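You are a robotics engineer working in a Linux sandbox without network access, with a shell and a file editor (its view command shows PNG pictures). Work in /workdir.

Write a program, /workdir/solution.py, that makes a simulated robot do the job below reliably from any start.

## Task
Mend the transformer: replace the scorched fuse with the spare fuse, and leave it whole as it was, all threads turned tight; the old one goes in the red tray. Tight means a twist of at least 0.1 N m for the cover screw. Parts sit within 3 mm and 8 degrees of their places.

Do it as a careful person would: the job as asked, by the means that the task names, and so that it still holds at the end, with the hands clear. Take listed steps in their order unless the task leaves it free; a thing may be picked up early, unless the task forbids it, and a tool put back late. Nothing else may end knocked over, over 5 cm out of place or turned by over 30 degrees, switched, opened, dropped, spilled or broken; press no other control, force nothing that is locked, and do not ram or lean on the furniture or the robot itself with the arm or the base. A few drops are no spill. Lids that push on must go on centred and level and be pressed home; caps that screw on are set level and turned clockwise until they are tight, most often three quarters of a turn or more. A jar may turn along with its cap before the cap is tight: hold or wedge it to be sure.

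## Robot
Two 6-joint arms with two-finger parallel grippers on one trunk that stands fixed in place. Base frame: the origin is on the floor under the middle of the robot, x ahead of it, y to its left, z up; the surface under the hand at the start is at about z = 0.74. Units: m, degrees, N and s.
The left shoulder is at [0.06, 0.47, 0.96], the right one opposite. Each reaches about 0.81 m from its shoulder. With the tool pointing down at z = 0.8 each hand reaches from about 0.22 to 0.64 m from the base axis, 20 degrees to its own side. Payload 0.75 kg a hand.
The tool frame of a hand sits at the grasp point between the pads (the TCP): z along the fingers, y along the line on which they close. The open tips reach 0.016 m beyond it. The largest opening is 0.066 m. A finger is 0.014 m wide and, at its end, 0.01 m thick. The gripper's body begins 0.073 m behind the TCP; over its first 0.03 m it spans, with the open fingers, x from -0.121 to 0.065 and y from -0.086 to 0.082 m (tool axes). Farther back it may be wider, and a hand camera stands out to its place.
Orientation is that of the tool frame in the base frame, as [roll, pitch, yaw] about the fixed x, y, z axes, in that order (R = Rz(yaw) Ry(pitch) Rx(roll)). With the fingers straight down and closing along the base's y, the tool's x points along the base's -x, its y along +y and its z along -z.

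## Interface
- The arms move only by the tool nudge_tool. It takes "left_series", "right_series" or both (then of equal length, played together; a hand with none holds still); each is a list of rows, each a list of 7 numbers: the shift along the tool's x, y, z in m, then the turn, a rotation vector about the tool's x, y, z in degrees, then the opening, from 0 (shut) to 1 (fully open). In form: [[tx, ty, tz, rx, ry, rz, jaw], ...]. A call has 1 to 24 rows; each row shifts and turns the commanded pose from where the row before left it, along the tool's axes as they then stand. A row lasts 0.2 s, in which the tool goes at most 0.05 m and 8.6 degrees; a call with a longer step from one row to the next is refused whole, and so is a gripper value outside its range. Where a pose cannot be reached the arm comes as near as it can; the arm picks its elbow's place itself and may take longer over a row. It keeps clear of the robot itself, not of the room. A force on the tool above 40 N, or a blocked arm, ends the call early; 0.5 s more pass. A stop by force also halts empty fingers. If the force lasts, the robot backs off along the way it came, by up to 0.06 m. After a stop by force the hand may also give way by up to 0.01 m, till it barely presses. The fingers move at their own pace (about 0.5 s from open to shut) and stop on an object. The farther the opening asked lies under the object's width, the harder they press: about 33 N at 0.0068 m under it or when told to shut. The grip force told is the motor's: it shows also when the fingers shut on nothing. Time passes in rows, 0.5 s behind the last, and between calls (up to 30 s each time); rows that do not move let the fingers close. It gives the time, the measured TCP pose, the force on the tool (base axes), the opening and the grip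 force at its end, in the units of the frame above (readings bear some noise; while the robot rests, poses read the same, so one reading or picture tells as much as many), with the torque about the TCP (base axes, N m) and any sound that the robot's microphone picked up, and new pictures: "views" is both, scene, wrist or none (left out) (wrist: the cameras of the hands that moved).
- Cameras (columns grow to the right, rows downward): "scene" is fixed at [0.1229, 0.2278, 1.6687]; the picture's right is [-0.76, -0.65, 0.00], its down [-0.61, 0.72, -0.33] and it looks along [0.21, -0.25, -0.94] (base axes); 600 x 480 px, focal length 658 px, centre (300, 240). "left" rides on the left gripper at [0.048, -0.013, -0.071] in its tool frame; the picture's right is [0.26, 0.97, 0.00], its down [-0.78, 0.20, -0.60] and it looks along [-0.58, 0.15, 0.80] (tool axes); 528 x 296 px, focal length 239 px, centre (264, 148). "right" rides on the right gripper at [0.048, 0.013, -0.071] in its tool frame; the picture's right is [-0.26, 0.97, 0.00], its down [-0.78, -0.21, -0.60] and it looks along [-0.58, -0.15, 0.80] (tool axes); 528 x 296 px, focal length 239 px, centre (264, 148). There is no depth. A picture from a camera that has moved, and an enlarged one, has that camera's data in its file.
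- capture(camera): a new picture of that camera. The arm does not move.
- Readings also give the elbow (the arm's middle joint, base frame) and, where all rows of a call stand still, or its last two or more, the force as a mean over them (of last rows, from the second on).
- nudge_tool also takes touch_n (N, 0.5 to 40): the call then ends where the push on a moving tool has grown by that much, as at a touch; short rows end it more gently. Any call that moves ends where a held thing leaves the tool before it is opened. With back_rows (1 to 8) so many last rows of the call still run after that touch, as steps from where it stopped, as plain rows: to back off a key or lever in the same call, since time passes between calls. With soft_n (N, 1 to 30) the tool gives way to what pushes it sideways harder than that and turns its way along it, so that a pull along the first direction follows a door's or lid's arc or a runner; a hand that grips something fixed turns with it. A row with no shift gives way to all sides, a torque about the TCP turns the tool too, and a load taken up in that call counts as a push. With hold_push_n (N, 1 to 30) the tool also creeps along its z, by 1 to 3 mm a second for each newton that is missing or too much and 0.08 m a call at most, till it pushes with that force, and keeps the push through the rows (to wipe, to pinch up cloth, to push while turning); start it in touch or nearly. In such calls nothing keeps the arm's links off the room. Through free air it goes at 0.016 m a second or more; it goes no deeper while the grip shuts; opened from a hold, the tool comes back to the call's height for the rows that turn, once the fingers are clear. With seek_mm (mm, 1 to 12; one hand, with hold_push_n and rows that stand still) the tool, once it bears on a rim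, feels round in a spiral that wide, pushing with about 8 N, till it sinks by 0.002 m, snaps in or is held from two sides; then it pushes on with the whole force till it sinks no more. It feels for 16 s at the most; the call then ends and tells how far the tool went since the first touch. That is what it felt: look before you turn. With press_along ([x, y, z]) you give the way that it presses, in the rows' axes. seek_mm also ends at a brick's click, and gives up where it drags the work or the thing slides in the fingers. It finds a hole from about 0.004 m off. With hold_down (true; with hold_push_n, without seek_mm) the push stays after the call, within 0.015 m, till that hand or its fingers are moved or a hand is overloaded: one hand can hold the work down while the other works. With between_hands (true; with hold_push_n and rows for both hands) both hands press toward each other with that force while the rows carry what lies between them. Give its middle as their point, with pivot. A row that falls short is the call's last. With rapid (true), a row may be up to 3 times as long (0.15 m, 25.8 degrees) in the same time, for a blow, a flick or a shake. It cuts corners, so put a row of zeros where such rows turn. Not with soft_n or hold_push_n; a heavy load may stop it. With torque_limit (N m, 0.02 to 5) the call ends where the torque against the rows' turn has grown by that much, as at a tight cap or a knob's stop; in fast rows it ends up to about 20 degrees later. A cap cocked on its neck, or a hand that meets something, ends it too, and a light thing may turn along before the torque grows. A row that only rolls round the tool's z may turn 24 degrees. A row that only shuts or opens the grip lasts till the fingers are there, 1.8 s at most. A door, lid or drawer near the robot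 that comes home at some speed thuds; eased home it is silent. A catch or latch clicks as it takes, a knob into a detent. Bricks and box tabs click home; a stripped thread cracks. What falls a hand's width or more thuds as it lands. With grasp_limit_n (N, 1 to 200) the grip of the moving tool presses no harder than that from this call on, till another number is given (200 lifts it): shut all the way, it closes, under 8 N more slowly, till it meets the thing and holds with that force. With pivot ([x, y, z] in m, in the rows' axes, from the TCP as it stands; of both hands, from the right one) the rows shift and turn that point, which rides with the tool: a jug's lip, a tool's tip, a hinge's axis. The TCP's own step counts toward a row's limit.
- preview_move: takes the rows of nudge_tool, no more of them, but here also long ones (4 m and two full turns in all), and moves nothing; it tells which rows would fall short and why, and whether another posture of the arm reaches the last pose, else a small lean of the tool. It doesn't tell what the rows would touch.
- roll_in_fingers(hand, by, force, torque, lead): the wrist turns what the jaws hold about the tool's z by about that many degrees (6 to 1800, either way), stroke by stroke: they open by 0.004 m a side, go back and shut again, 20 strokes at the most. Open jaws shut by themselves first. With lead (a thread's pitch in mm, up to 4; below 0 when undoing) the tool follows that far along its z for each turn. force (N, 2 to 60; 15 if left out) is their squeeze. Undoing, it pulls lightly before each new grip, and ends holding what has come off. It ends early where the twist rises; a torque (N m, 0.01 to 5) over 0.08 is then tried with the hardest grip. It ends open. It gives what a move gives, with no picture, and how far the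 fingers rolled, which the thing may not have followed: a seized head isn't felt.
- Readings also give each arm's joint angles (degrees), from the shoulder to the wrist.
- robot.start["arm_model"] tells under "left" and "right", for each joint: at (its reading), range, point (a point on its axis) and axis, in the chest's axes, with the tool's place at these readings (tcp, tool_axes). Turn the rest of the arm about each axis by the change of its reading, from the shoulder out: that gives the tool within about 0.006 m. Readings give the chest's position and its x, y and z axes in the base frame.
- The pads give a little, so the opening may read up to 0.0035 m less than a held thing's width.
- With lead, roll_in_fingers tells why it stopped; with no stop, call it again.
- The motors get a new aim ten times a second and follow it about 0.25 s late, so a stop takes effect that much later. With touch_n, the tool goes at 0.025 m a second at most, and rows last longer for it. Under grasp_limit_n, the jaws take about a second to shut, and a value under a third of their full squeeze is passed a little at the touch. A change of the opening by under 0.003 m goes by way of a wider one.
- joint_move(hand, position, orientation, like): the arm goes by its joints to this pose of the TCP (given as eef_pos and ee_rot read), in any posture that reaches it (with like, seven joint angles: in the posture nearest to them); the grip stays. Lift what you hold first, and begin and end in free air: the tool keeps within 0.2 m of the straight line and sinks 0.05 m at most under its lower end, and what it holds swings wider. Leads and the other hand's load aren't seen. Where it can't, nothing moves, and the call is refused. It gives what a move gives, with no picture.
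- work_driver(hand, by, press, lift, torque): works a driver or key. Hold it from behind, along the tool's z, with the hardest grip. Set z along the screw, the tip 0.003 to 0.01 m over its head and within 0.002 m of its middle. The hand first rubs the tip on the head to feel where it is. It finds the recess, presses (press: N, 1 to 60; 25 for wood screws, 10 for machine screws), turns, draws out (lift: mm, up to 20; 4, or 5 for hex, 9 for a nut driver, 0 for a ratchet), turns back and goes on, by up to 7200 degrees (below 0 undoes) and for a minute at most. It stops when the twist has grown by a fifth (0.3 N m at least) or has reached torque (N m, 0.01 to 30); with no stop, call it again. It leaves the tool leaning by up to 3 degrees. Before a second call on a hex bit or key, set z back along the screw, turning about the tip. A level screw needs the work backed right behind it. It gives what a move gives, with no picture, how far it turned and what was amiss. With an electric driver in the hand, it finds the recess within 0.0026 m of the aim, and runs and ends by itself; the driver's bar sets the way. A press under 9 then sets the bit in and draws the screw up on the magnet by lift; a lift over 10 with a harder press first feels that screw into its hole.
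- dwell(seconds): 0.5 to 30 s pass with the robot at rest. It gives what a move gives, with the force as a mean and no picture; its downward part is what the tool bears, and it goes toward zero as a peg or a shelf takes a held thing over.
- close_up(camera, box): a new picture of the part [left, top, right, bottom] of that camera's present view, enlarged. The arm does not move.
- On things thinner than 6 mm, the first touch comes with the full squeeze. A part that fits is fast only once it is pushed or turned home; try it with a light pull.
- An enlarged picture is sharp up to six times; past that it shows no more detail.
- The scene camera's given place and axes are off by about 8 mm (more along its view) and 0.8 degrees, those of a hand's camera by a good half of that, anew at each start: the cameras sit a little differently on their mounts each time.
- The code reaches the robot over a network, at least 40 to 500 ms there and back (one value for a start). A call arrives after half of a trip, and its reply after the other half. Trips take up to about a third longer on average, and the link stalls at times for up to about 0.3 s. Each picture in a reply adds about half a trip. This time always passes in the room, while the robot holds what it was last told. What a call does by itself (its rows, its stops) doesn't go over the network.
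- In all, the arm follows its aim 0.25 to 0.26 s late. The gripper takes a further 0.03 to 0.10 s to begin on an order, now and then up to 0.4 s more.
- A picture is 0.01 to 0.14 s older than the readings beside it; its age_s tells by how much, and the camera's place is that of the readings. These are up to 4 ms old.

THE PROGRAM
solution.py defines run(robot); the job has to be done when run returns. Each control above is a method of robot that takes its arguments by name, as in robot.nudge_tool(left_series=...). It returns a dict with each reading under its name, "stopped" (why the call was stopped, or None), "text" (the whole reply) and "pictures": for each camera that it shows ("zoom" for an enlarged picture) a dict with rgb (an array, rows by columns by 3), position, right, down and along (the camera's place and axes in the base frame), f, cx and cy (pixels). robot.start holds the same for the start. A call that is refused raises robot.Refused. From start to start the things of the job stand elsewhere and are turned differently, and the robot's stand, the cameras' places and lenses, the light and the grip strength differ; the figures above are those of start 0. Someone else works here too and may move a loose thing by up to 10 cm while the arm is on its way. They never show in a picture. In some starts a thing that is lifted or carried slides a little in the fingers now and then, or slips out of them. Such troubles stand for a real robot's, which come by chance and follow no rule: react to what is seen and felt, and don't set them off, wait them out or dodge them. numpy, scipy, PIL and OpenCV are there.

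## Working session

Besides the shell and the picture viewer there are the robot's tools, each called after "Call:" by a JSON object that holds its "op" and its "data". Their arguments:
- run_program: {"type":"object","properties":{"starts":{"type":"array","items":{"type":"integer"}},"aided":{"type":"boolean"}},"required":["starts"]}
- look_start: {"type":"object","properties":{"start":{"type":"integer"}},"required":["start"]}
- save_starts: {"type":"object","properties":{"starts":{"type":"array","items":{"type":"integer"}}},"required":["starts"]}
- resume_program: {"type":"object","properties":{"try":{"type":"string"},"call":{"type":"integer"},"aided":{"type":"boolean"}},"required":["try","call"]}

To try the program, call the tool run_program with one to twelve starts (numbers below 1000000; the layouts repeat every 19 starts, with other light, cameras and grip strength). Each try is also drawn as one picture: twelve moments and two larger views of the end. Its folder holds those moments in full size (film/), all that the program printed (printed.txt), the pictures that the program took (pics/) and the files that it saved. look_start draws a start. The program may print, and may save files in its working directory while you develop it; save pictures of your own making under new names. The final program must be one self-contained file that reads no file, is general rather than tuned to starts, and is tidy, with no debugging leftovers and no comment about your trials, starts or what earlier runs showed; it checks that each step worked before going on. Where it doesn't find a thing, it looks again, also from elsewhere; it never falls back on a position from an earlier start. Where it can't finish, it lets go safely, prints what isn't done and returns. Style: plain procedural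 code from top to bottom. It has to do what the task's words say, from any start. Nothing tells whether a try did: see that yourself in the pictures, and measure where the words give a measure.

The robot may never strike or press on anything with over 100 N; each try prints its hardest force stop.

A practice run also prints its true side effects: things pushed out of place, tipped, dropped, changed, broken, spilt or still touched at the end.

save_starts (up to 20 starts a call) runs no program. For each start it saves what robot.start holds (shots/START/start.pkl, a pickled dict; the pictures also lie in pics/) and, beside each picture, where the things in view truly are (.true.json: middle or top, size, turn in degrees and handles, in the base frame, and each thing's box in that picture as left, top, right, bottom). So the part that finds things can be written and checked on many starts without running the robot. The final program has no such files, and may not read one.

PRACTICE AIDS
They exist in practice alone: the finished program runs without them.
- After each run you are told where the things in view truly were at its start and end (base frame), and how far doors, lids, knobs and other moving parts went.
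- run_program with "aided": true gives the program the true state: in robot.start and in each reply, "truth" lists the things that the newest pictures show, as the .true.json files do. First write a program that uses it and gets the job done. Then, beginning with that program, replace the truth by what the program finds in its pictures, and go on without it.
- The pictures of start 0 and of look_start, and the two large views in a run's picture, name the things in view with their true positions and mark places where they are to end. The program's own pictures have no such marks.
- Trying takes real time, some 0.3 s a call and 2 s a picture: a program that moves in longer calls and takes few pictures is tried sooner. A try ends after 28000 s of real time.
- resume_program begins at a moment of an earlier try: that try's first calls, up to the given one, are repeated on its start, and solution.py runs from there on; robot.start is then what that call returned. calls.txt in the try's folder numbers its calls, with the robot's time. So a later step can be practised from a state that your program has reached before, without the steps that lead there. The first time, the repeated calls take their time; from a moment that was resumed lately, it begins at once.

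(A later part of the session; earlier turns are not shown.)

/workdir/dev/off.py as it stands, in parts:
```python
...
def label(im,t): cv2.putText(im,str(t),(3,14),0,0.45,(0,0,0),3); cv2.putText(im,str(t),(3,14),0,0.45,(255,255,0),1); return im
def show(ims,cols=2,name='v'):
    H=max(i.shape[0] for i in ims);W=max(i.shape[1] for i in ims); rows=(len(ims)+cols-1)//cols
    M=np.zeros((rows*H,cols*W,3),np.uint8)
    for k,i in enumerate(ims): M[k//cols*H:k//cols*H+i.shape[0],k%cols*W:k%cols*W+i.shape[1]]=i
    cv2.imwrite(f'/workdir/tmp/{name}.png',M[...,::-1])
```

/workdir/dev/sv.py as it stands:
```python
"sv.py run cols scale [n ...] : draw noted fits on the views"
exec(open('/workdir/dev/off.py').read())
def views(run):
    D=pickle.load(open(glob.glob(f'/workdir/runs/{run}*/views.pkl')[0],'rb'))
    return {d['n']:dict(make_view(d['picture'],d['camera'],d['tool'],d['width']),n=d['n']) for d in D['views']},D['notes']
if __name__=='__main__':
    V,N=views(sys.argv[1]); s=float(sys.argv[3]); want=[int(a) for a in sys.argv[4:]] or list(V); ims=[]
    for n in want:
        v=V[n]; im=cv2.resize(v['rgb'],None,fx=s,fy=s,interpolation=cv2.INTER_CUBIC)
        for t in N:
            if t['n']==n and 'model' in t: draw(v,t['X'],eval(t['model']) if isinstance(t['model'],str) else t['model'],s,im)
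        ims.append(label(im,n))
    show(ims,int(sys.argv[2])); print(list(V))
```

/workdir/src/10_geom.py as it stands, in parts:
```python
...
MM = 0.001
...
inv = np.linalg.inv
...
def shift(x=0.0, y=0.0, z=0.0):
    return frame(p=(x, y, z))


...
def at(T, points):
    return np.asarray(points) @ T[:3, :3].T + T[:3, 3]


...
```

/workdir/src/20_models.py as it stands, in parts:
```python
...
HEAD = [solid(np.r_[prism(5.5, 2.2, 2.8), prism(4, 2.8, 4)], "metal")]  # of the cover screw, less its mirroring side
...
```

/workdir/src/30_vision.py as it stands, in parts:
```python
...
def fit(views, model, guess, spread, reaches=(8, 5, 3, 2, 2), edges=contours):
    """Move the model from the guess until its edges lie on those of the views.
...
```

Call:
{"op": "run_program", "data": {"starts": [2,19], "aided": true}}

```text
start 2: the program ran to its end; ended at 738 s after 355 calls; force stops 0; side effects: none; picture: runs/035_start2/film.png
truly, at the start (base frame, m): transformer base middle [0.3, -0.183, 0.768], turned -86.0 degrees; blue transformer cover middle [0.299, -0.169, 0.772], turned -86.0 degrees; spare fuse middle [0.225, 0.092, 0.764], turned -90.0 degrees; cover screw middle [0.299, -0.169, 0.796], turned -86.0 degrees; red tray top [0.357, -0.023, 0.744], turned -18.0 degrees; red tray middle [0.357, -0.023, 0.752], turned -18.0 degrees; orange screwdriver middle [0.432, -0.26, 0.85], turned -77.0 degrees; wooden fuse rest middle [0.225, 0.074, 0.751], turned -90.0 degrees; wooden tool stand middle [0.431, -0.255, 0.773], turned -71.0 degrees; transformer leaflet middle [0.662, -0.046, 0.873], turned -88.0 degrees
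truly, at the end (base frame, m): transformer base middle [0.298, -0.191, 0.768], turned -86.0 degrees; blue transformer cover middle [0.304, -0.354, 0.767], turned -86.0 degrees; spare fuse middle [0.225, 0.092, 0.764], turned -90.0 degrees; cover screw middle [0.303, -0.355, 0.791], turned 160.0 degrees; scorched fuse middle [0.299, -0.214, 0.772], turned -86.0 degrees; red tray top [0.357, -0.023, 0.744], turned -18.0 degrees; orange screwdriver middle [0.432, -0.26, 0.85], turned -77.0 degrees; wooden tool stand middle [0.431, -0.255, 0.773], turned -71.0 degrees; red tray middle [0.357, -0.023, 0.752], turned -18.0 degrees; cream cord switch middle [0.42, 0.6, 0.748], turned -20.0 degrees; wooden fuse rest middle [0.225, 0.074, 0.751], turned -90.0 degrees

start 19: the program ran to its end; ended at 689 s after 347 calls; force stops 0; side effects: none; picture: runs/035_start19/film.png
truly, at the start (base frame, m): transformer base middle [0.259, -0.012, 0.768], turned -103.0 degrees; blue transformer cover middle [0.262, 0.002, 0.772], turned -103.0 degrees; spare fuse middle [0.212, 0.216, 0.764], turned -86.0 degrees; cover screw middle [0.262, 0.002, 0.796], turned -103.0 degrees; red tray top [0.369, -0.012, 0.744], turned 95.0 degrees; orange screwdriver middle [0.416, -0.214, 0.85], turned -70.0 degrees; wooden tool stand middle [0.414, -0.21, 0.773], turned -65.0 degrees; red tray middle [0.369, -0.012, 0.752], turned 95.0 degrees; wooden fuse rest middle [0.214, 0.198, 0.751], turned -86.0 degrees; transformer leaflet middle [0.616, 0.048, 0.873], turned -91.0 degrees
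truly, at the end (base frame, m): transformer base middle [0.259, -0.013, 0.768], turned -103.0 degrees; blue transformer cover middle [0.292, 0.205, 0.767], turned -88.0 degrees; spare fuse middle [0.212, 0.216, 0.764], turned -86.0 degrees; cover screw middle [0.291, 0.206, 0.791], turned -22.0 degrees; scorched fuse middle [0.254, -0.036, 0.772], turned -103.0 degrees; red tray top [0.369, -0.012, 0.744], turned 95.0 degrees; wooden fuse rest middle [0.214, 0.198, 0.751], turned -86.0 degrees; red tray middle [0.369, -0.012, 0.752], turned 95.0 degrees; orange screwdriver middle [0.416, -0.214, 0.85], turned -70.0 degrees; transformer leaflet middle [0.616, 0.048, 0.873], turned -91.0 degrees; wooden tool stand middle [0.414, -0.21, 0.773], turned -65.0 degrees
```

```bash
cd /workdir; cat > tmp/t6.py <<'E'
exec(open('/workdir/dev/sv.py').read().split("if __name__")[0])
def head(v,C):
    g=np.arange(-4,5,2)*MM
    X,s=max((fit([v],HEAD,C@shift(x,y,0.001),[3*MM,3*MM,3*MM,8,8,.1],(5,3,2,2),head_edges) for x in g for y in g if np.hypot(x,y)<.0045),key=lambda f:f[1])
    return X,s
ims=[]
for run in sys.argv[1:]:
    V,N=views(run)
    for t in [t for t in N if 'peck' in t]:
        a,b=(V[n] for n in t['peck']); P=[]
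        for v in (a,b):
            C=v['tool']@t['held']; X,s=head(v,C); eye=at(inv(C),v['camera'][:3,3]); p=at(inv(C)@X,[0,0,.003]); 
            P.append(np.r_[(eye+(p-eye)*(.003-eye[2])/(p-eye)[2])[:2]*1e3,p[2]*1e3-3,s])
        sg=np.sign(eye[0])
        print(t['peck'][1],t['e0'][:2],t['e1'][:3],'d',(P[1]-P[0])[:3].round(1),'t%.0f'%t['screw']['tilt'],'dz%.0f'%((t['screw']['centre'][2]-t['cover']['centre'][2])*1e3-24),'b',int(t['base']['centre'][0]*1e3),int(t['base']['centre'][1]*1e3))
        if len(ims)<12: ims.append(label(cv2.resize(b['rgb'][:,116:412],(200,200)),b['n']))
    print('camera side',sg)
show(ims,6)
E
python3 tmp/t6.py 035_start2 035_start19 | sed -E 's/ +/ /g; s/\[ /[/g; s/ \]/]/g'
```

```text
155 [-0.7 -2.2] [0.2 -1.2 6.8] d [0.5 0.1 0.1] t0 dz0 b 300 -189
163 [2. -2.] [2.6 -3.7 8.2] d [0.2 0.2 0.2] t3 dz0 b 300 -189
171 [0.1 -2.3] [-0.1 -3.6 8.2] d [1.3 -0.4 0.1] t3 dz-1 b 300 -189
179 [0.6 -1.1] [-0. -0.8 5.6] d [0.6 -1.4 0.4] t0 dz0 b 301 -189
187 [-0.5 -2.5] [0.4 -2.7 8.3] d [0.3 -0.3 0.7] t0 dz0 b 299 -191
195 [-0.9 0.7] [-0.7 0.3 5.] d [-0.8 0.8 1.] t0 dz0 b 300 -191
203 [0.8 0.1] [-0.2 1. 5.7] d [0. -0.9 0.3] t0 dz0 b 299 -191
209 [0.1 0.1] [-0.4 1. 5.8] d [0.3 0.4 -0.1] t0 dz0 b 299 -191
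217 [-1.1 -2.] [-1.4 -2.3 8.3] d [0.8 0.1 0.5] t2 dz0 b 299 -192
223 [1.4 0.1] [1.4 -0.6 7.7] d [0.9 -0.4 0.] t6 dz0 b 299 -192
231 [-1.4 0.7] [-0. 0.8 7.4] d [-0.1 -1. 0.7] t6 dz0 b 299 -192
238 [0.5 0.1] [-0.1 0.6 4.6] d [1.2 -0.1 1.1] t0 dz1 b 299 -191
246 [-1.3 1.8] [-0. 1.9 5.6] d [0.3 -0.8 0.4] t0 dz0 b 298 -191
254 [0.1 -0.1] [0.8 -2. 8.1] d [1. 1.4 0.5] t3 dz0 b 298 -191
262 [1.2 -0.7] [0.3 -0.2 7.] d [-0.4 0.1 0.1] t2 dz-1 b 298 -191
270 [1. 1.] [-0.9 1.7 5.6] d [-0.1 0. 0.4] t0 dz0 b 298 -192
278 [-2.3 -0.] [-1.8 0.3 7.1] d [1.2 0.9 -0.1] t0 dz-1 b 298 -192
286 [0.2 1.4] [-2.4 1.8 5.] d [0.3 -1.8 0.8] t0 dz0 b 299 -192
294 [0.9 2.6] [2.8 1.7 7.5] d [1.1 -0.1 1.6] t1 dz1 b 298 -191
302 [3.1 -1.] [2.2 -1.9 8.9] d [-0.2 -0. -0.] t1 dz-1 b 298 -191
309 [0.5 1.] [-0.1 1.7 4.2] d [1.9 0.3 1.4] t0 dz1 b 298 -191
315 [0.6 -1.5] [1.1 -1.5 8.4] d [-0.2 0.6 0.4] t3 dz0 b 298 -191
321 [-2.2 -1.1] [-4. -1.4 8.] d [0.4 -0.4 1.1] t1 dz0 b 298 -191
327 [-0.2 -0.4] [0.6 -1.3 8.5] d [0.5 -0. 0.1] t1 dz0 b 298 -191
334 [-0.4 0.9] [1.6 -0.3 7.6] d [-0.7 1.3 0.6] t8 dz0 b 298 -191
342 [-0.8 -1.2] [1.5 -1.7 7.8] d [2. -0.5 0.1] t9 dz0 b 298 -191
camera side -1.0
142 [0.1 -0.3] [-0.7 0.1 7.7] d [0.2 0.3 0.1] t1 dz0 b 259 -17
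150 [1.6 -2.2] [1.5 -2.7 8.8] d [-0.2 0.6 0.2] t2 dz0 b 259 -17
158 [-1.9 0.2] [-1.2 0.9 5.4] d [0.2 -1.1 0.6] t0 dz0 b 259 -16
165 [-0.9 0.6] [-2.7 -0.5 7.8] d [-1. 1.2 1.4] t5 dz1 b 259 -16
173 [0.4 -2.2] [1.9 -2.7 9.4] d [0. -0. 0.1] t1 dz-1 b 259 -16
181 [-2. 0.2] [-2.3 0.4 5.3] d [-0.3 -0.1 0.8] t0 dz0 b 258 -18
189 [1.5 0.2] [0.3 -0.1 7.8] d [-0.5 0.5 0.9] t1 dz1 b 257 -13
197 [0.5 -1.] [1.2 -1.2 8.2] d [-0.5 -0.4 -2.8] t2 dz0 b 257 -13
205 [-1.8 1.3] [-3.3 1.3 7.6] d [-1.5 -0.9 0.6] t5 dz1 b 257 -13
212 [1.8 -0.5] [1.5 -0.8 9.7] d [0. 0. -0.2] t2 dz0 b 257 -13
220 [1.7 -0.1] [2.1 -0.7 9.4] d [0. 0. 0.1] t2 dz0 b 257 -13
228 [-2.7 -0.6] [-2.4 -1.1 9.7] d [-0. 0. 0.1] t2 dz0 b 257 -13
236 [3.1 -1.3] [0.4 -1.3 8.7] d [-0.1 0. 0.2] t3 dz0 b 257 -13
242 [0.4 -1.3] [-0.3 -1.5 9.6] d [-0. 0. 0.] t2 dz0 b 257 -13
250 [1. 0.6] [-0.8 -0.7 9.] d [-0. -0. 0.1] t1 dz-1 b 257 -13
257 [-2.3 -0.8] [-2.3 -0.7 9.4] d [0. -0. 0.1] t2 dz-1 b 257 -13
264 [-0.8 2.1] [-0.2 2.5 7.] d [0.2 -0.2 0.3] t1 dz0 b 257 -14
272 [-0.7 -0.2] [-0.5 -0.8 7.8] d [-0.5 0.2 0.8] t1 dz0 b 257 -14
280 [-1.4 -1.6] [-0.3 -1.6 8.3] d [-0. -0.1 0.4] t1 dz0 b 258 -14
288 [-2.8 1.4] [0.3 2.7 4.8] d [-1.1 -1.2 0.4] t0 dz0 b 257 -15
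296 [-0.3 2.] [0.8 1.8 6.6] d [-1. 0.6 0.6] t0 dz0 b 257 -14
303 [1.4 0.] [0.5 0.2 8.] d [-0.5 -0.4 0.8] t2 dz1 b 256 -12
310 [0.8 2.3] [0.6 2. 7.] d [-0.2 0.1 1.5] t11 dz1 b 256 -12
318 [1.8 0.9] [0.3 -0.1 7.8] d [0.1 -0.8 -0.3] t7 dz0 b 256 -12
326 [3.2 2.7] [2.5 3. 5.3] d [-0.2 0. 1.1] t0 dz0 b 256 -12
334 [-3.5 -1.7] [-3.5 -1.7 10.7] d [0. -0. -0.] t0 dz0 b 259 -13
camera side 1.0
```

```bash
cd /workdir && wc -l src/* && cat src/50_arm* src/70_screw*
```

```text
   82 src/10_geom.py
   63 src/20_models.py
  225 src/30_vision.py
   79 src/40_detect.py
  184 src/50_arm.py
  178 src/60_plan.py
  162 src/65_look.py
  165 src/70_screw.py
  119 src/75_cover.py
  227 src/80_fuse.py
   88 src/90_run.py
 1572 total
# ---------------------------------------------------------------- the arms

JOINTS = [0, 1, 3, 4, 5, 6]
SLACK = np.radians([0.22, 1.65, 0.5, 0.15, 0.3, 0.22])  # how far friction lets each joint's aim reverse unanswered
OPEN, AJAR, NARROW, SHUT = 1.0, 0.4, 0.3, 0.0
TIPS = 16 * MM  # from the TCP to the fingertips


def reading(hand, name):
    return S["now"][f"{hand}_{name}"]


def read_pose(hand):
    return frame(Rotation.from_euler("xyz", reading(hand, "ee_rot"), degrees=True).as_matrix(), reading(hand, "eef_pos"))


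def tool(hand):
    """The tool's pose, corrected for what is known of the joints' zero errors."""
    return advanced(read_pose(hand), jacobian(hand) @ S["zero"][hand])


def width(hand):
    return reading(hand, "gripper_width")


def push(hand):
    """The upward force on the tool."""
    return reading(hand, "force")[2]


def heard(word):
    return any(word in line for line in S["sounds"])


def shoulder(hand):
    return np.array(S["model"][hand]["point"][1]) + S["now"]["chest position"]


def bearing(hand, point):
    """The direction from the shoulder to a point (degrees)."""
    d = point[:2] - shoulder(hand)[:2]
    return np.degrees(np.arctan2(d[1], d[0]))


def wrist_roll(hand, T):
    """The last joint's angle at this pose of the tool."""
    return wrap(180 + bearing(hand, T[:3, 3]) - heading(T))


def stretch(hand, T):
    """How far the wrist is from the shoulder; the arm is straight at 0.61 m."""
    return norm(at(T, [0, 0, -0.2]) - shoulder(hand))


def within_reach(hand, T, limit=0.575):
    """The pose, leaned outward about the TCP as far as it takes to reach it."""
    a = np.radians(bearing(hand, T[:3, 3]))
    for angle in range(0, 46):
        leaned = frame(turn(angle * np.sin(a), -angle * np.cos(a))[:3, :3] @ T[:3, :3], T[:3, 3])
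        if stretch(hand, leaned) <= limit:
            break
    return leaned


def jacobian(hand):
    model, T, points, axes = S["model"][hand], np.eye(4), [], []
    for j in JOINTS:
        point, axis = np.array(model["point"][j]), unit(np.array(model["axis"][j]))
        points.append(at(T, point))
        axes.append(T[:3, :3] @ axis)
        T = T @ shift(*point) @ turn(*axis * (reading(hand, "joint angles")[j] - model["at"][j])) @ shift(*-point)
    return np.r_[np.cross(axes, at(T, model["tcp"]) - np.array(points)).T, np.transpose(axes)]


def gap(A, B):
    """From pose A to pose B, in the base frame's axes."""
    return np.r_[B[:3, 3] - A[:3, 3], rotvec(B[:3, :3] @ A[:3, :3].T)]


def advanced(T, d):
    return frame(rot(d[3:]) @ T[:3, :3], T[:3, 3] + d[:3])


def between(A, B, step=0.04, degrees=8.0):
    """Poses from A (left out) to B, no farther apart than a row may go."""
    d = gap(A, B)
    n = max(1, int(np.ceil(max(norm(d[:3]) / step, np.degrees(norm(d[3:])) / degrees))))
    return [advanced(A, d * k / n) for k in range(1, n + 1)]


def play(hand, path, **options):
    """Run through (pose, opening) pairs, the poses being relative to the hand's present aim.
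    Returns why the arm stopped early, or None."""
    T, rows = np.eye(4), []
    for B, opening in path:
        x = untwist(inv(T) @ B)
        row = np.r_[x[:3].round(4), np.degrees(x[3:]).round(1)]
        T = T @ twist(np.r_[row[:3], np.radians(row[3:])])
        rows.append([*map(float, row), round(float(opening), 3)])
    S["sounds"] = []
    for i in range(0, len(rows), 24):
        S["now"] = S["robot"].nudge_tool(**{hand + "_series": rows[i:i + 24]}, **options)
        S["jaw"][hand] = rows[i:i + 24][-1][6]
        S["sounds"] += [line for line in S["now"]["text"].split("\n") if "heard" in line]
        if S["now"]["stopped"]:
            say("STOPPED", S["now"]["stopped"])  #D
            break
    return S["now"]["stopped"]


def set_jaws(hand, opening, rows=2, **options):
    return play(hand, [(np.eye(4), opening)] * rows, **options)


def move(hand, goal, opening=None, via=(), step=0.04, rest=1, take_up=1.0, **options):
    """Take the hand from where it is measured to be to the goal, making up for the joints' friction."""
    opening = S["jaw"][hand] if opening is None else opening
    start, J = read_pose(hand), jacobian(hand)
    stations = [start] + [advanced(T, -J @ S["zero"][hand]) for T in (*via, goal)]
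    last = stations[-2]
    wanted = np.linalg.solve(J, gap(last, stations[-1]))
    extra = (np.sign(wanted) * SLACK / 2 - S["slack"][hand]) * np.clip(abs(wanted) / np.radians(0.1), 0, 1) * take_up
    stations[-1] = advanced(stations[-1], J @ extra)
    if not via and abs(extra[1]) > SLACK[1] / 3:
        stations.insert(1, advanced(start, J @ extra))
    poses = [T for A, B in zip(stations, stations[1:]) for T in between(A, B, step)]
    stopped = play(hand, [(inv(start) @ T, opening) for T in poses + poses[-1:] * rest], **options)
    done = np.linalg.solve(J, gap(last, read_pose(hand)))
    note(move=np.degrees([S["slack"][hand], wanted, extra, done]), hand=hand, stretch=stretch(hand, start), F=reading(hand, "force"))  #D
    slack = np.clip(S["slack"][hand] + wanted + extra - done, -SLACK / 2, SLACK / 2)
    S["slack"][hand] = np.where(abs(done) > np.radians(0.3), np.sign(done) * SLACK / 2, slack)
    return stopped


def creep(hand, goal, opening=None, step=3 * MM, **options):
    """A short move that leaves out the two joints that scatter most; the tool leans a little instead."""
    J, joints, axes = jacobian(hand), [1, 3, 4, 5], [0, 1, 2, 5]
    turns = np.linalg.solve(J[np.ix_(axes, joints)], gap(tool(hand), goal)[axes])
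    leaning = advanced(tool(hand), J[:, joints] @ turns)
    return move(hand, leaning if lean(inv(goal) @ leaning) < 1.5 else goal, opening, step=step, **options)


def settle(hand, goal, within=1 * MM, tries=3, opening=None):
    """Close in on the goal in free air; the height counts half."""
    for _ in range(tries):
        d = gap(tool(hand), goal)
        if norm(d[:3] * [1, 1, 0.5]) < within and norm(d[3:]) < np.radians(0.8):
            break
        move(hand, goal, opening, take_up=1.0 if norm(d[:3]) > 5 * MM else 0.7)


def hand_view(hand, picture=None):
    picture = picture or S["robot"].capture(camera=hand)["pictures"][hand]
    return make_view(picture, tool(hand) @ S["mount"][hand], tool(hand), width(hand))


def close_view(hand, point, size):
    """An enlarged picture about a point, at least size (m) high."""
    C = at(inv(tool(hand) @ S["mount"][hand]), point)
    lens = S["lens"][hand]
    full = np.array([lens["cx"], lens["cy"]])
    half = full * np.clip(size / 2 * lens["f"] / C[2] / full[1], 1 / 6, 1)
    middle = np.clip(pixels(lens, C), half, 2 * full - half)
    box = [int(round(b)) for b in (*(middle - half), *(middle + half))]
    return hand_view(hand, S["robot"].close_up(camera=hand, box=box)["pictures"]["zoom"])


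def straighten(hand, X):
    """X is the seen pose of a thing that stands level: put its lean down to the wrist's zero errors."""
    before, axes = tool(hand), jacobian(hand)[3:5, 3:5]
    error = np.cross(X[:3, 2], [0, 0, 1])[:2]
    S["zero"][hand][3:5] += np.linalg.solve(axes.T @ axes + 0.01 * np.eye(2), axes.T @ error)
    X = tool(hand) @ inv(before) @ X
    return level(X[:2, 3], X[2, 3], heading(X))


def locate(view, model, guess, radius, tilt=1.0, heave=4 * MM):
    """Search round the guess, then fit; returns the pose and the share of its edges found."""
    X, _ = search(view, model, guess, radius, (-4, 0, 4))
    X, share = fit([view], model, X, [max(radius, 4 * MM)] * 2 + [heave, tilt, tilt, 4])
    say("locate", share, off(guess, X)); note(model=model, X=X)  #D
    return X, share


# ---------------------------------------------------------------- the cover screw

STILL = np.eye(4)
PITCH, THREAD = 1 * MM, 6 * MM  # the lead of a turn, and how far the screw goes into its post
UPRIGHT = np.zeros(2)


def over_screw(hand, roll, height=0.0):
    """The fingertips at this height above the cover, round the screw, with the wrist at this angle."""
    point = S["place"]["cover"][:3, 3]
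    return level(point[:2], point[2] + TIPS + height, 180 + bearing(hand, point) - roll) @ DOWN


def stroke_range(hand):
    """The wrist angles between which the gripper swings clear of the screwdriver."""
    rolls = np.arange(-160, 161, 10)
    space = np.array([min(0.045, room(arm_points(hand, over_screw(hand, r)), ["cover", "base"])) for r in rolls])
    options = [(space[i:i + n + 1].min() + 1e-3 * n - 2e-5 * abs(rolls[i] + 5 * n), rolls[i], rolls[i + n])
               for n in (24, 21, 15, 12) for i in range(len(rolls) - n)]
    say("stroke range", max(options))  #D
    return max(options)[1:]


def spin(degrees, opening, step=22, start=STILL):
    n = int(np.ceil(abs(degrees) / step))
    return [(start @ turn(z=degrees * k / n), opening) for k in range(1, n + 1)]


def sight_screw(hand, leaning=UPRIGHT):
    """Place the cover's middle by the screw's head, and note the angle of its cross.
    Returns how far the head has moved against the cover since the last look."""
    cover = pinpoint(hand, "cover", COVER, 0.006, heave=0.01 * MM)
    view, X, offset = find_head(hand, S["rise"])
    remember("cover", cover @ shift(*offset - leaning))
    before, S["offset"], S["cross"] = S.get("offset", offset), offset, cross_angle(view, X)
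    say("sight", offset * 1e3, S["cross"], tr("screw"))  #D
    return norm(offset - before)


def come_to_screw(hand, roll, opening=AJAR, leaning=UPRIGHT):
    """Bring the hand over the screw and set the open fingertips on the cover, since touch tells its height best."""
    travel(hand, over_screw(hand, roll, 0.045), OPEN)
    pinpoint(hand, "cover", COVER, 0.012, square_up=True, heave=1 * MM)
    move(hand, over_screw(hand, roll, 0.02), opening)
    sight_screw(hand, leaning)
    move(hand, over_screw(hand, roll, 5 * MM), step=0.01)
    play(hand, [(STILL, opening)] * 9, hold_push_n=2)
    error = tool(hand)[2, 3] - over_screw(hand, roll)[2, 3]
    say("feel", error * 1e3, st(hand))  #D
    remember("cover", shift(z=np.clip(error, -5 * MM, 5 * MM)) @ S["place"]["cover"])
    play(hand, [(shift(z=-0.014), opening), (shift(z=-0.028), opening)])
    S["slack"][hand][1] = -SLACK[1] / 2
    sight_screw(hand, leaning)


def grip_head(hand, roll):
    """Lower the fingertips round the head to just above the cover and shut them; False if they miss."""
    goal = over_screw(hand, roll, 1 * MM + max(0.0, S["rise"] - 2 * MM) / 3)
    settle(hand, shift(z=9 * MM) @ goal, 2 * MM, 2)
    for k in range(4):
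        creep(hand, goal, take_up=1.0 if k == 0 else 0.5)
        miss = -gap(tool(hand), goal)
        say("land", off(goal, tool(hand))[:3], st(hand))  #D
        if norm(miss[:2]) < (1.2 if S["rise"] > 5 * MM else 2) * MM and (miss[2] < 0.5 * MM or push(hand) > 9):
            break
    if norm(miss[:2]) > 4 * MM or miss[2] > 2.5 * MM:
        return False
    play(hand, [(STILL, 0.3), (STILL, 0.2), (STILL, SHUT)])
    return 7.5 * MM < width(hand) < 13 * MM


def wrench(hand, roll, degrees, step=22, **options):
    """Turn the screw once by the wrist (clockwise above 0), let go and wind back. Returns how far the
    fingers turned with the head between them, and whether the twist stopped them."""
    gripped = grip_head(hand, roll)
    before, stopped, turned = heading(tool(hand)), None, 0.0
    if gripped:
        stopped = play(hand, [(STILL, SHUT)] * 2 + spin(degrees, SHUT, step), hold_push_n=5, **options)
        turned = degrees / 2 + wrap(before - heading(tool(hand)) - degrees / 2)
    held = gripped and width(hand) > 7.5 * MM
    say("stroke", gripped, turned, st(hand), tr("screw", "base"))  #D
    eased, lifted = shift(z=-0.5 * MM * max(0.0, push(hand))), shift(z=-0.028)
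    play(hand, [(eased, S["jaw"][hand]), (eased, AJAR), (eased, AJAR), (lifted, AJAR)] + spin(-turned, AJAR, start=lifted))
    S["slack"][hand][1] = -SLACK[1] / 2
    return turned * held, held and "torque" in (stopped or "")


def stroke(hand, roll, degrees, step=22, **options):
    """One turn of the wrist and a look at what it did. Returns how far the fingers turned,
    how far the screw's cross stayed behind them, and whether the twist stopped them."""
    cross, rise = S["cross"], S["rise"]
    turned, felt = wrench(hand, roll, degrees, step, **options)
    S["tipped"] = sight_screw(hand) > 3 * MM and rise > 4 * MM
    lag = abs(wrap(4 * (cross - S["cross"] - turned))) / 4
    if S["tipped"]:
        S["rise"] = THREAD
    elif lag < 20:
        S["rise"] = np.clip(rise - turned / 360 * PITCH, 0, THREAD)
    say("lag", lag, "rise", S["rise"] * 1e3, "TIPPED" * bool(S["tipped"]))  #D
    return abs(turned), lag, felt


def loosen_screw(hand):
    """Undo the screw until it is out of its thread; it stays standing in the cover's hole."""
    approach(hand, "cover", best_grip(hand, "cover", COVER_GRIP, ["base"]))
    height, _ = inspect_screw(hand, S["rise"])
    S["rise"] = min(height, THREAD) if height > 2 * MM else 0.0
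    low, high = stroke_range(hand)
    come_to_screw(hand, high)
    left = max(THREAD - S["rise"], 2 * MM) / PITCH * 360 + 400
    for _ in range(5000 // (high - low)):
        turned, lag, _ = stroke(hand, high, low - high)
        left -= turned * (lag < 20)
        if left < 0 or S["tipped"]:
            break
    height, offset = inspect_screw(hand, THREAD)
    if height < THREAD - 1.5 * MM and not (S["tipped"] and norm(offset) > 2.5 * MM):
        raise Failed("the cover screw does not come loose")
    S["rise"] = THREAD


def right_screw(hand):
    """A loose screw may have tipped over in its hole: close the fingers along its lean to stand it up."""
    for _ in range(5):
        _, offset = inspect_screw(hand, THREAD)
        if norm(offset) < 2.5 * MM:
            return
        low, high = stroke_range(hand)
        across = heading(S["place"]["cover"]) + np.degrees(np.arctan2(offset[1], offset[0])) + 90
        roll = low - 10 + (heading(over_screw(hand, low - 10)) - across) % 180
        if roll > high - 20:
            roll = high - 20 if roll - high + 20 < low + 170 - roll else low - 10
        come_to_screw(hand, roll, 0.5, offset)
        wrench(hand, roll, min(high - roll, 150))
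    raise Failed("the cover screw does not stand up")


def tighten_screw(hand):
    """Run the screw in until a twist beyond the one asked for is felt, it turns no more and its head is down."""
    approach(hand, "cover", best_grip(hand, "cover", COVER_GRIP, ["base"]))
    if S["rise"] == THREAD:
        right_screw(hand)
    low, high = stroke_range(hand)
    come_to_screw(hand, low)
    running, felt = True, False
    for _ in range(32):
        if running and S["rise"] > 1.2 * MM:
            turned, lag, _ = stroke(hand, low, high - low)
            running = S["rise"] > 3 * MM or (turned > 0 and lag < 20)
        elif not felt:
            felt = stroke(hand, low, 120, step=5.5, torque_limit=0.13)[2]
        else:
            turned, lag, _ = stroke(hand, low, 45, step=4)
            if turned > 40 and lag > 30:
                break
            felt = turned < 40 or lag > 8
        if S["tipped"]:
            raise Failed("the cover screw has tipped over")
    else:
        raise Failed("the cover screw does not get tight")
    S["rise"] = np.clip(inspect_screw(hand, 0.0)[0], 0, THREAD)
    if S["rise"] > 2 * MM:
        raise Failed("the cover screw sticks before it is down")
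```

```bash
cd /workdir && cat src/75_cover* src/65_look*
```

```text
# ---------------------------------------------------------------- the cover

CLAMP = 0.66  # the full squeeze on the cover, yet too wide to catch the screw should the cover slip


def rise_by(hand, height, opening=None):
    """Straight up, as far as the arm allows."""
    move(hand, within_reach(hand, shift(z=height) @ tool(hand), 0.594), opening, step=0.015)


def gripping(hand):
    return width(hand) > (0.048 if S["load"][hand][0] == "cover" else 7 * MM)


def check_grip(hand):
    if not gripping(hand):
        raise Failed(f"the {S['load'][hand][0]} slipped out of the fingers")


def cover_in_hand(hand):
    """The cover's pose in the tool's frame, looked up anew in case it has slid."""
    check_grip(hand)
    held = S["load"][hand][1]
    X, share = fit([hand_view(hand)], COVER, tool(hand) @ held, [5 * MM, 0.5 * MM, 3 * MM, 1, 4, 1.5])
    say("cover in hand", share, off(tool(hand) @ held, X), st(hand), tr("cover")); note(model=COVER, X=X)  #D
    if share > 0.5:
        S["load"][hand] = ("cover", inv(tool(hand)) @ X)
    return S["load"][hand][1]


def grip_cover(hand):
    """Grip the cover across its middle."""
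    approach(hand, "cover", best_grip(hand, "cover", COVER_GRIP, ["base"]))
    grip = best_grip(hand, "cover", COVER_GRIP, ["base"])
    travel(hand, S["place"]["cover"] @ shift(z=0.05) @ grip, OPEN)
    X = pinpoint(hand, "cover", COVER, 0.012, square_up=True)
    settle(hand, X @ shift(z=0.028) @ grip, 1.5 * MM)
    X = pinpoint(hand, "cover", COVER, 0.004)
    move(hand, X @ grip, step=0.012)
    X = pinpoint(hand, "cover", COVER, 0.004)
    play(hand, [(STILL, 0.85), (STILL, CLAMP)])
    S["load"][hand], S["where"]["cover"] = ("cover", inv(tool(hand)) @ X), "hand"
    cover_in_hand(hand)


def take_cover(hand):
    """Lift the cover clear; returns its pose in the tool's frame."""
    grip_cover(hand)
    rise_by(hand, 0.03)
    check_grip(hand)
    rise_by(hand, 0.037)
    return cover_in_hand(hand)


def set_cover(hand, X):
    """Carry the cover to the pose X, lower it until it bears and let go; False if it hangs up on the way."""
    held = S["load"][hand][1]
    travel(hand, X @ shift(z=0.075) @ inv(held), load=at(held, COVER_RIM), ignore=["cover"])
    held = cover_in_hand(hand)
    settle(hand, X @ shift(z=0.064) @ inv(held), 1.5 * MM)

    def height():
        check_grip(hand)
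        say("lower", off(X, tool(hand) @ held)[:3], st(hand))  #D
        return (inv(X) @ tool(hand) @ held)[2, 3]

    for z in (0.045, 0.028, 0.015):
        stopped = move(hand, X @ shift(z=z) @ inv(held), step=0.005, touch_n=20)
        if height() > z + 5 * MM and stopped:
            return False
    creep(hand, X @ shift(z=0.011) @ inv(held), step=1.5 * MM)
    height()  #D
    play(hand, [(STILL, CLAMP)] * 10, hold_push_n=4)
    if height() > 4 * MM:
        play(hand, [(STILL, CLAMP)] * 4, hold_push_n=6, seek_mm=7)
        say("seek", S["now"]["text"][:300].replace("\n", " | "), tr("cover", "base"))  #D
        if height() > 4 * MM:
            return False
    play(hand, [(STILL, CLAMP)] * 4, hold_push_n=1)
    play(hand, [(STILL, 0.85), (STILL, OPEN)])
    S["place"]["cover"], S["where"]["cover"] = X, "table"
    del S["load"][hand]
    rise_by(hand, 0.045)
    return True


def park_cover(hand):
    spot = parking_place(hand, inv(S["load"][hand][1]))
    spot[2, 3] = S["place"]["base"][2, 3] - 5 * MM
    if not set_cover(hand, spot):
        raise Failed("the cover cannot be put down")
    pinpoint(hand, "cover", COVER, 0.012)
    say("parked", tr("cover", "base", "screw"))  #D


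def open_transformer(hand):
    """Lift the cover, with the loose screw in it, and stand it on the table."""
    if S["where"]["cover"] != "table":
        take_cover(hand)
        park_cover(hand)


def close_transformer(hand):
    """Put the cover back; it is home when it sits level at its old height."""
    if S["where"]["cover"] == "base":
        open_transformer(hand)
        find_base(hand)
    take_cover(hand)
    if not set_cover(hand, S["place"]["base"]):
        raise Failed("the cover does not go down over the base")
    X, share = locate(hand_view(hand), COVER, S["place"]["base"], 0.012, tilt=3)
    error = untwist(inv(S["place"]["base"]) @ X)
    S["where"]["cover"] = "base"
    pinpoint(hand, "cover", COVER, 0.012)
    say("closed", error * K, tr("cover", "base", "screw"))  #D
    if abs(error[2]) > 3 * MM or norm(error[3:5]) > np.radians(3):
        raise Failed("the cover does not sit right")


# ---------------------------------------------------------------- keeping track of the things

def scene_view():
    picture = S["robot"].capture(camera="scene")["pictures"]["scene"]
    axes = Rotation.from_matrix(np.c_[picture["right"], picture["down"], picture["along"]]).as_matrix()
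    return make_view(picture, frame(axes, picture["position"]))


def remember(name, X):
    """Note a thing's place; the base goes with a seated cover, and the spare with its rest."""
    S["place"][name] = X
    if name == "cover" and S["where"]["cover"] == "base":
        S["place"]["base"] = X
    if name == "rest" and S["where"]["spare"] == "rest":
        S["place"]["spare"] = X
    return X


def recognise(name, views):
    """Note where the views show the thing; False if they do not."""
    seen = [sighting for view in views for sighting in sightings(view, name)]
    if name in FUSES:
        seen = [(score, X) for score, X in seen if room(X[None, :3, 3], [*FUSES, "rest"]) > 0]
    score, X = max(seen, key=lambda s: s[0], default=(0.0, None))
    say("recognise", name, sorted((round(s[0], 2) for s in seen), reverse=True)[:6], X if X is None else X[:3, 3])  #D
    if score < 0.5:
        return False
    note(model=THINGS[name]["model"], X=X)  #D
    middle = np.mean([Y[:3, 3] for s, Y in seen if s > 0.7 * score and norm(Y[:2, 3] - X[:2, 3]) < 0.06], 0)
    yaw, period = heading(X), THINGS[name]["period"]
    if name in S["place"]:
        yaw += period * round((heading(S["place"][name]) - yaw) / period)
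    remember(name, level(middle[:2], middle[2], yaw))
    return True


OVERVIEWS = ((0.3, 1.08, 22, (0.32, 0.12)), (0.36, 1.02, 30, (0.42, 0.2)))


def overview(x, z, pitch, ys):
    """Views of the whole table from the fixed camera and from every free hand."""
    for hand in HANDS:
        stand_by(hand)
    views = [scene_view()]
    for hand in [hand for hand in HANDS if hand not in S["load"]]:
        shots = []
        for y in ys:
            pose = shift(x, y if hand == "left" else -y, z) @ turn(y=pitch) @ turn(z=180) @ DOWN
            travel(hand, within_reach(hand, pose), OPEN)
            shots.append((S["robot"].capture(camera=hand)["pictures"][hand], tool(hand)))
        if hand not in S["mount"]:
            pictures = [S["robot"].start["pictures"][hand]] + [picture for picture, _ in shots]
            S["mount"][hand], share = calibrate(pictures, hand, width(hand))
            say("mount", hand, share, off(nominal_mount(hand), S["mount"][hand]))  #D
        views += [make_view(picture, T @ S["mount"][hand], T, width(hand)) for picture, T in shots]
        stand_by(hand)
    return views


def survey(names):
    """Look the table over until all these things are found."""
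    for sweep in OVERVIEWS:
        views = overview(*sweep)
        names = [name for name in names if not recognise(name, views)]
        if not names:
            return
    raise Failed("cannot find the " + " or the ".join(names))


def approach(hand, name, grip):
    """Bring the open hand over the thing, following it if it has been moved."""
    for _ in range(4):
        before = S["place"][name]
        travel(hand, within_reach(hand, shift(z=0.1) @ before @ grip @ shift(x=0.04)), OPEN)
        if not recognise(name, [hand_view(hand)]):
            survey([name])
        elif norm(S["place"][name][:2, 3] - before[:2, 3]) < 0.05:
            return
    raise Failed(f"cannot get a good look at the {name}")


def pinpoint(hand, name, model, radius, view=None, square_up=False, heave=4 * MM):
    """Fix the pose of a thing from close by. With square_up it also serves as a level for the wrist."""
    X, share = locate(view or hand_view(hand), model, S["place"][name], radius, 3.0 if square_up else 0.5, heave)
    if share < 0.5:
        raise Failed(f"the {name} is not where it was")
    return remember(name, straighten(hand, X) if square_up else level(X[:2, 3], X[2, 3], heading(X)))


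def look_at_tray(hand):
    """Find the tray from close by, following it if it has been moved; returns the view."""
    for _ in range(4):
        before = S["place"]["tray"][:3, 3]
        travel(hand, viewpoint(hand, before), ignore=FUSES)
        view = hand_view(hand)
        if not recognise("tray", [view]):
            survey(["tray"])
        elif norm(S["place"]["tray"][:2, 3] - before[:2]) < 0.05:
            return view
    raise Failed("cannot get a good look at the tray")


def tray_filled(view):
    """Whether a patch of the tray's floor as large as a good part of a fuse is not red."""
    floor = np.array([[x, y, -19] for x in range(-48, 49, 2) for y in range(-33, 34, 2)]) * MM
    uv = project(view, at(S["place"]["tray"], floor))
    colour = sample(view["colour"], uv[in_sight(view, uv)])
    redness = colour[:, 0] / colour[:, 1].clip(0.02)
    say("tray filled", 4 * (redness < 0.62 * np.median(redness)).sum(), tr("scorched", "tray"))  #D
    return 4 * (redness < 0.62 * np.median(redness)).sum() > 50


def head_edges(view, X, model):
    points, normals = silhouette(view, inv(view["camera"]) @ X, model[0], 3.0)
    seen = in_sight(view, project(view, at(X, points)))
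    return points[seen], normals[seen], np.tile([1, 0], (seen.sum(), 1))


def find_head(hand, rise):
    """An enlarged view of the screw's head, its pose there, and how far it lies from the cover's middle
    if taken to stand this high. A screw that is out of its thread may lean."""
    cover, loose = S["place"]["cover"], rise > 4 * MM
    view = close_view(hand, at(cover, [0, 0, rise]), 0.036)
    grid = np.arange(-6, 7, 3) * MM
    spread = [3 * MM, 3 * MM, 2 * MM, *[8 if loose else 0.1] * 2, 0.1]
    fits = [fit([view], HEAD, cover @ shift(x, y, rise), spread, (5, 3, 2, 2), head_edges)
            for x in grid for y in grid if np.hypot(x, y) < (7 if loose else 5) * MM]
    X, share = max(fits, key=lambda f: f[1])
    note(model=HEAD, X=X)  #D
    if share < 0.4:
        raise Failed("the cover screw is not to be seen")
    head = ground(view, project(view, at(X, [0, 0, 3 * MM])), cover[2, 3] + rise + 3 * MM)
    return view, X, at(inv(cover), head)[:2]


def cross_angle(view, X):
    """The angle of the cross in the screw's head against the cover, from 0 to 90 degrees."""
    angles = np.radians(np.arange(0, 360, 3))
    star = np.array([[[r * np.cos(a), r * np.sin(a), 4 * MM] for a in angles] for r in np.arange(1.2, 2.9, 0.4) * MM])
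    best = (-9.0, 0)
    for x in np.linspace(-0.6, 0.6, 5) * MM:
        for y in np.linspace(-0.6, 0.6, 5) * MM:
            light = np.log(sample(view["traits"], project(view, at(X, star + [x, y, 0])))[..., 1] + 0.05).mean(0)
            depth = np.minimum(np.roll(light, 11), np.roll(light, -11)) - light
            arms = sum(np.roll(depth, k) for k in (-2, -1, 0, 1, 2)).reshape(4, 30).mean(0)
            best = max(best, (arms.max(), 3 * arms.argmax()))
    return best[1]


def inspect_screw(hand, rise):
    """Look at the screw from along the cover. Returns how high its head stands if it is upright,
    and how far it leans out if it stands as high as expected."""
    grip = best_grip(hand, "cover", COVER_GRIP, ["base"])
    travel(hand, within_reach(hand, S["place"]["cover"] @ shift(z=0.045) @ grip @ shift(x=0.045), 0.588), OPEN)
    cover = pinpoint(hand, "cover", COVER, 0.012, square_up=True)
    view, _, offset = find_head(hand, rise + 0.8 * MM)
    ray = np.r_[offset, rise + 3.8 * MM] - at(inv(cover), view["camera"][:3, 3])
    height = rise - ray[2] * (offset @ ray[:2]) / (ray[:2] @ ray[:2])
    say("inspect", height * 1e3, offset * 1e3, tr("screw", "cover"))  #D
    return height, offset
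```

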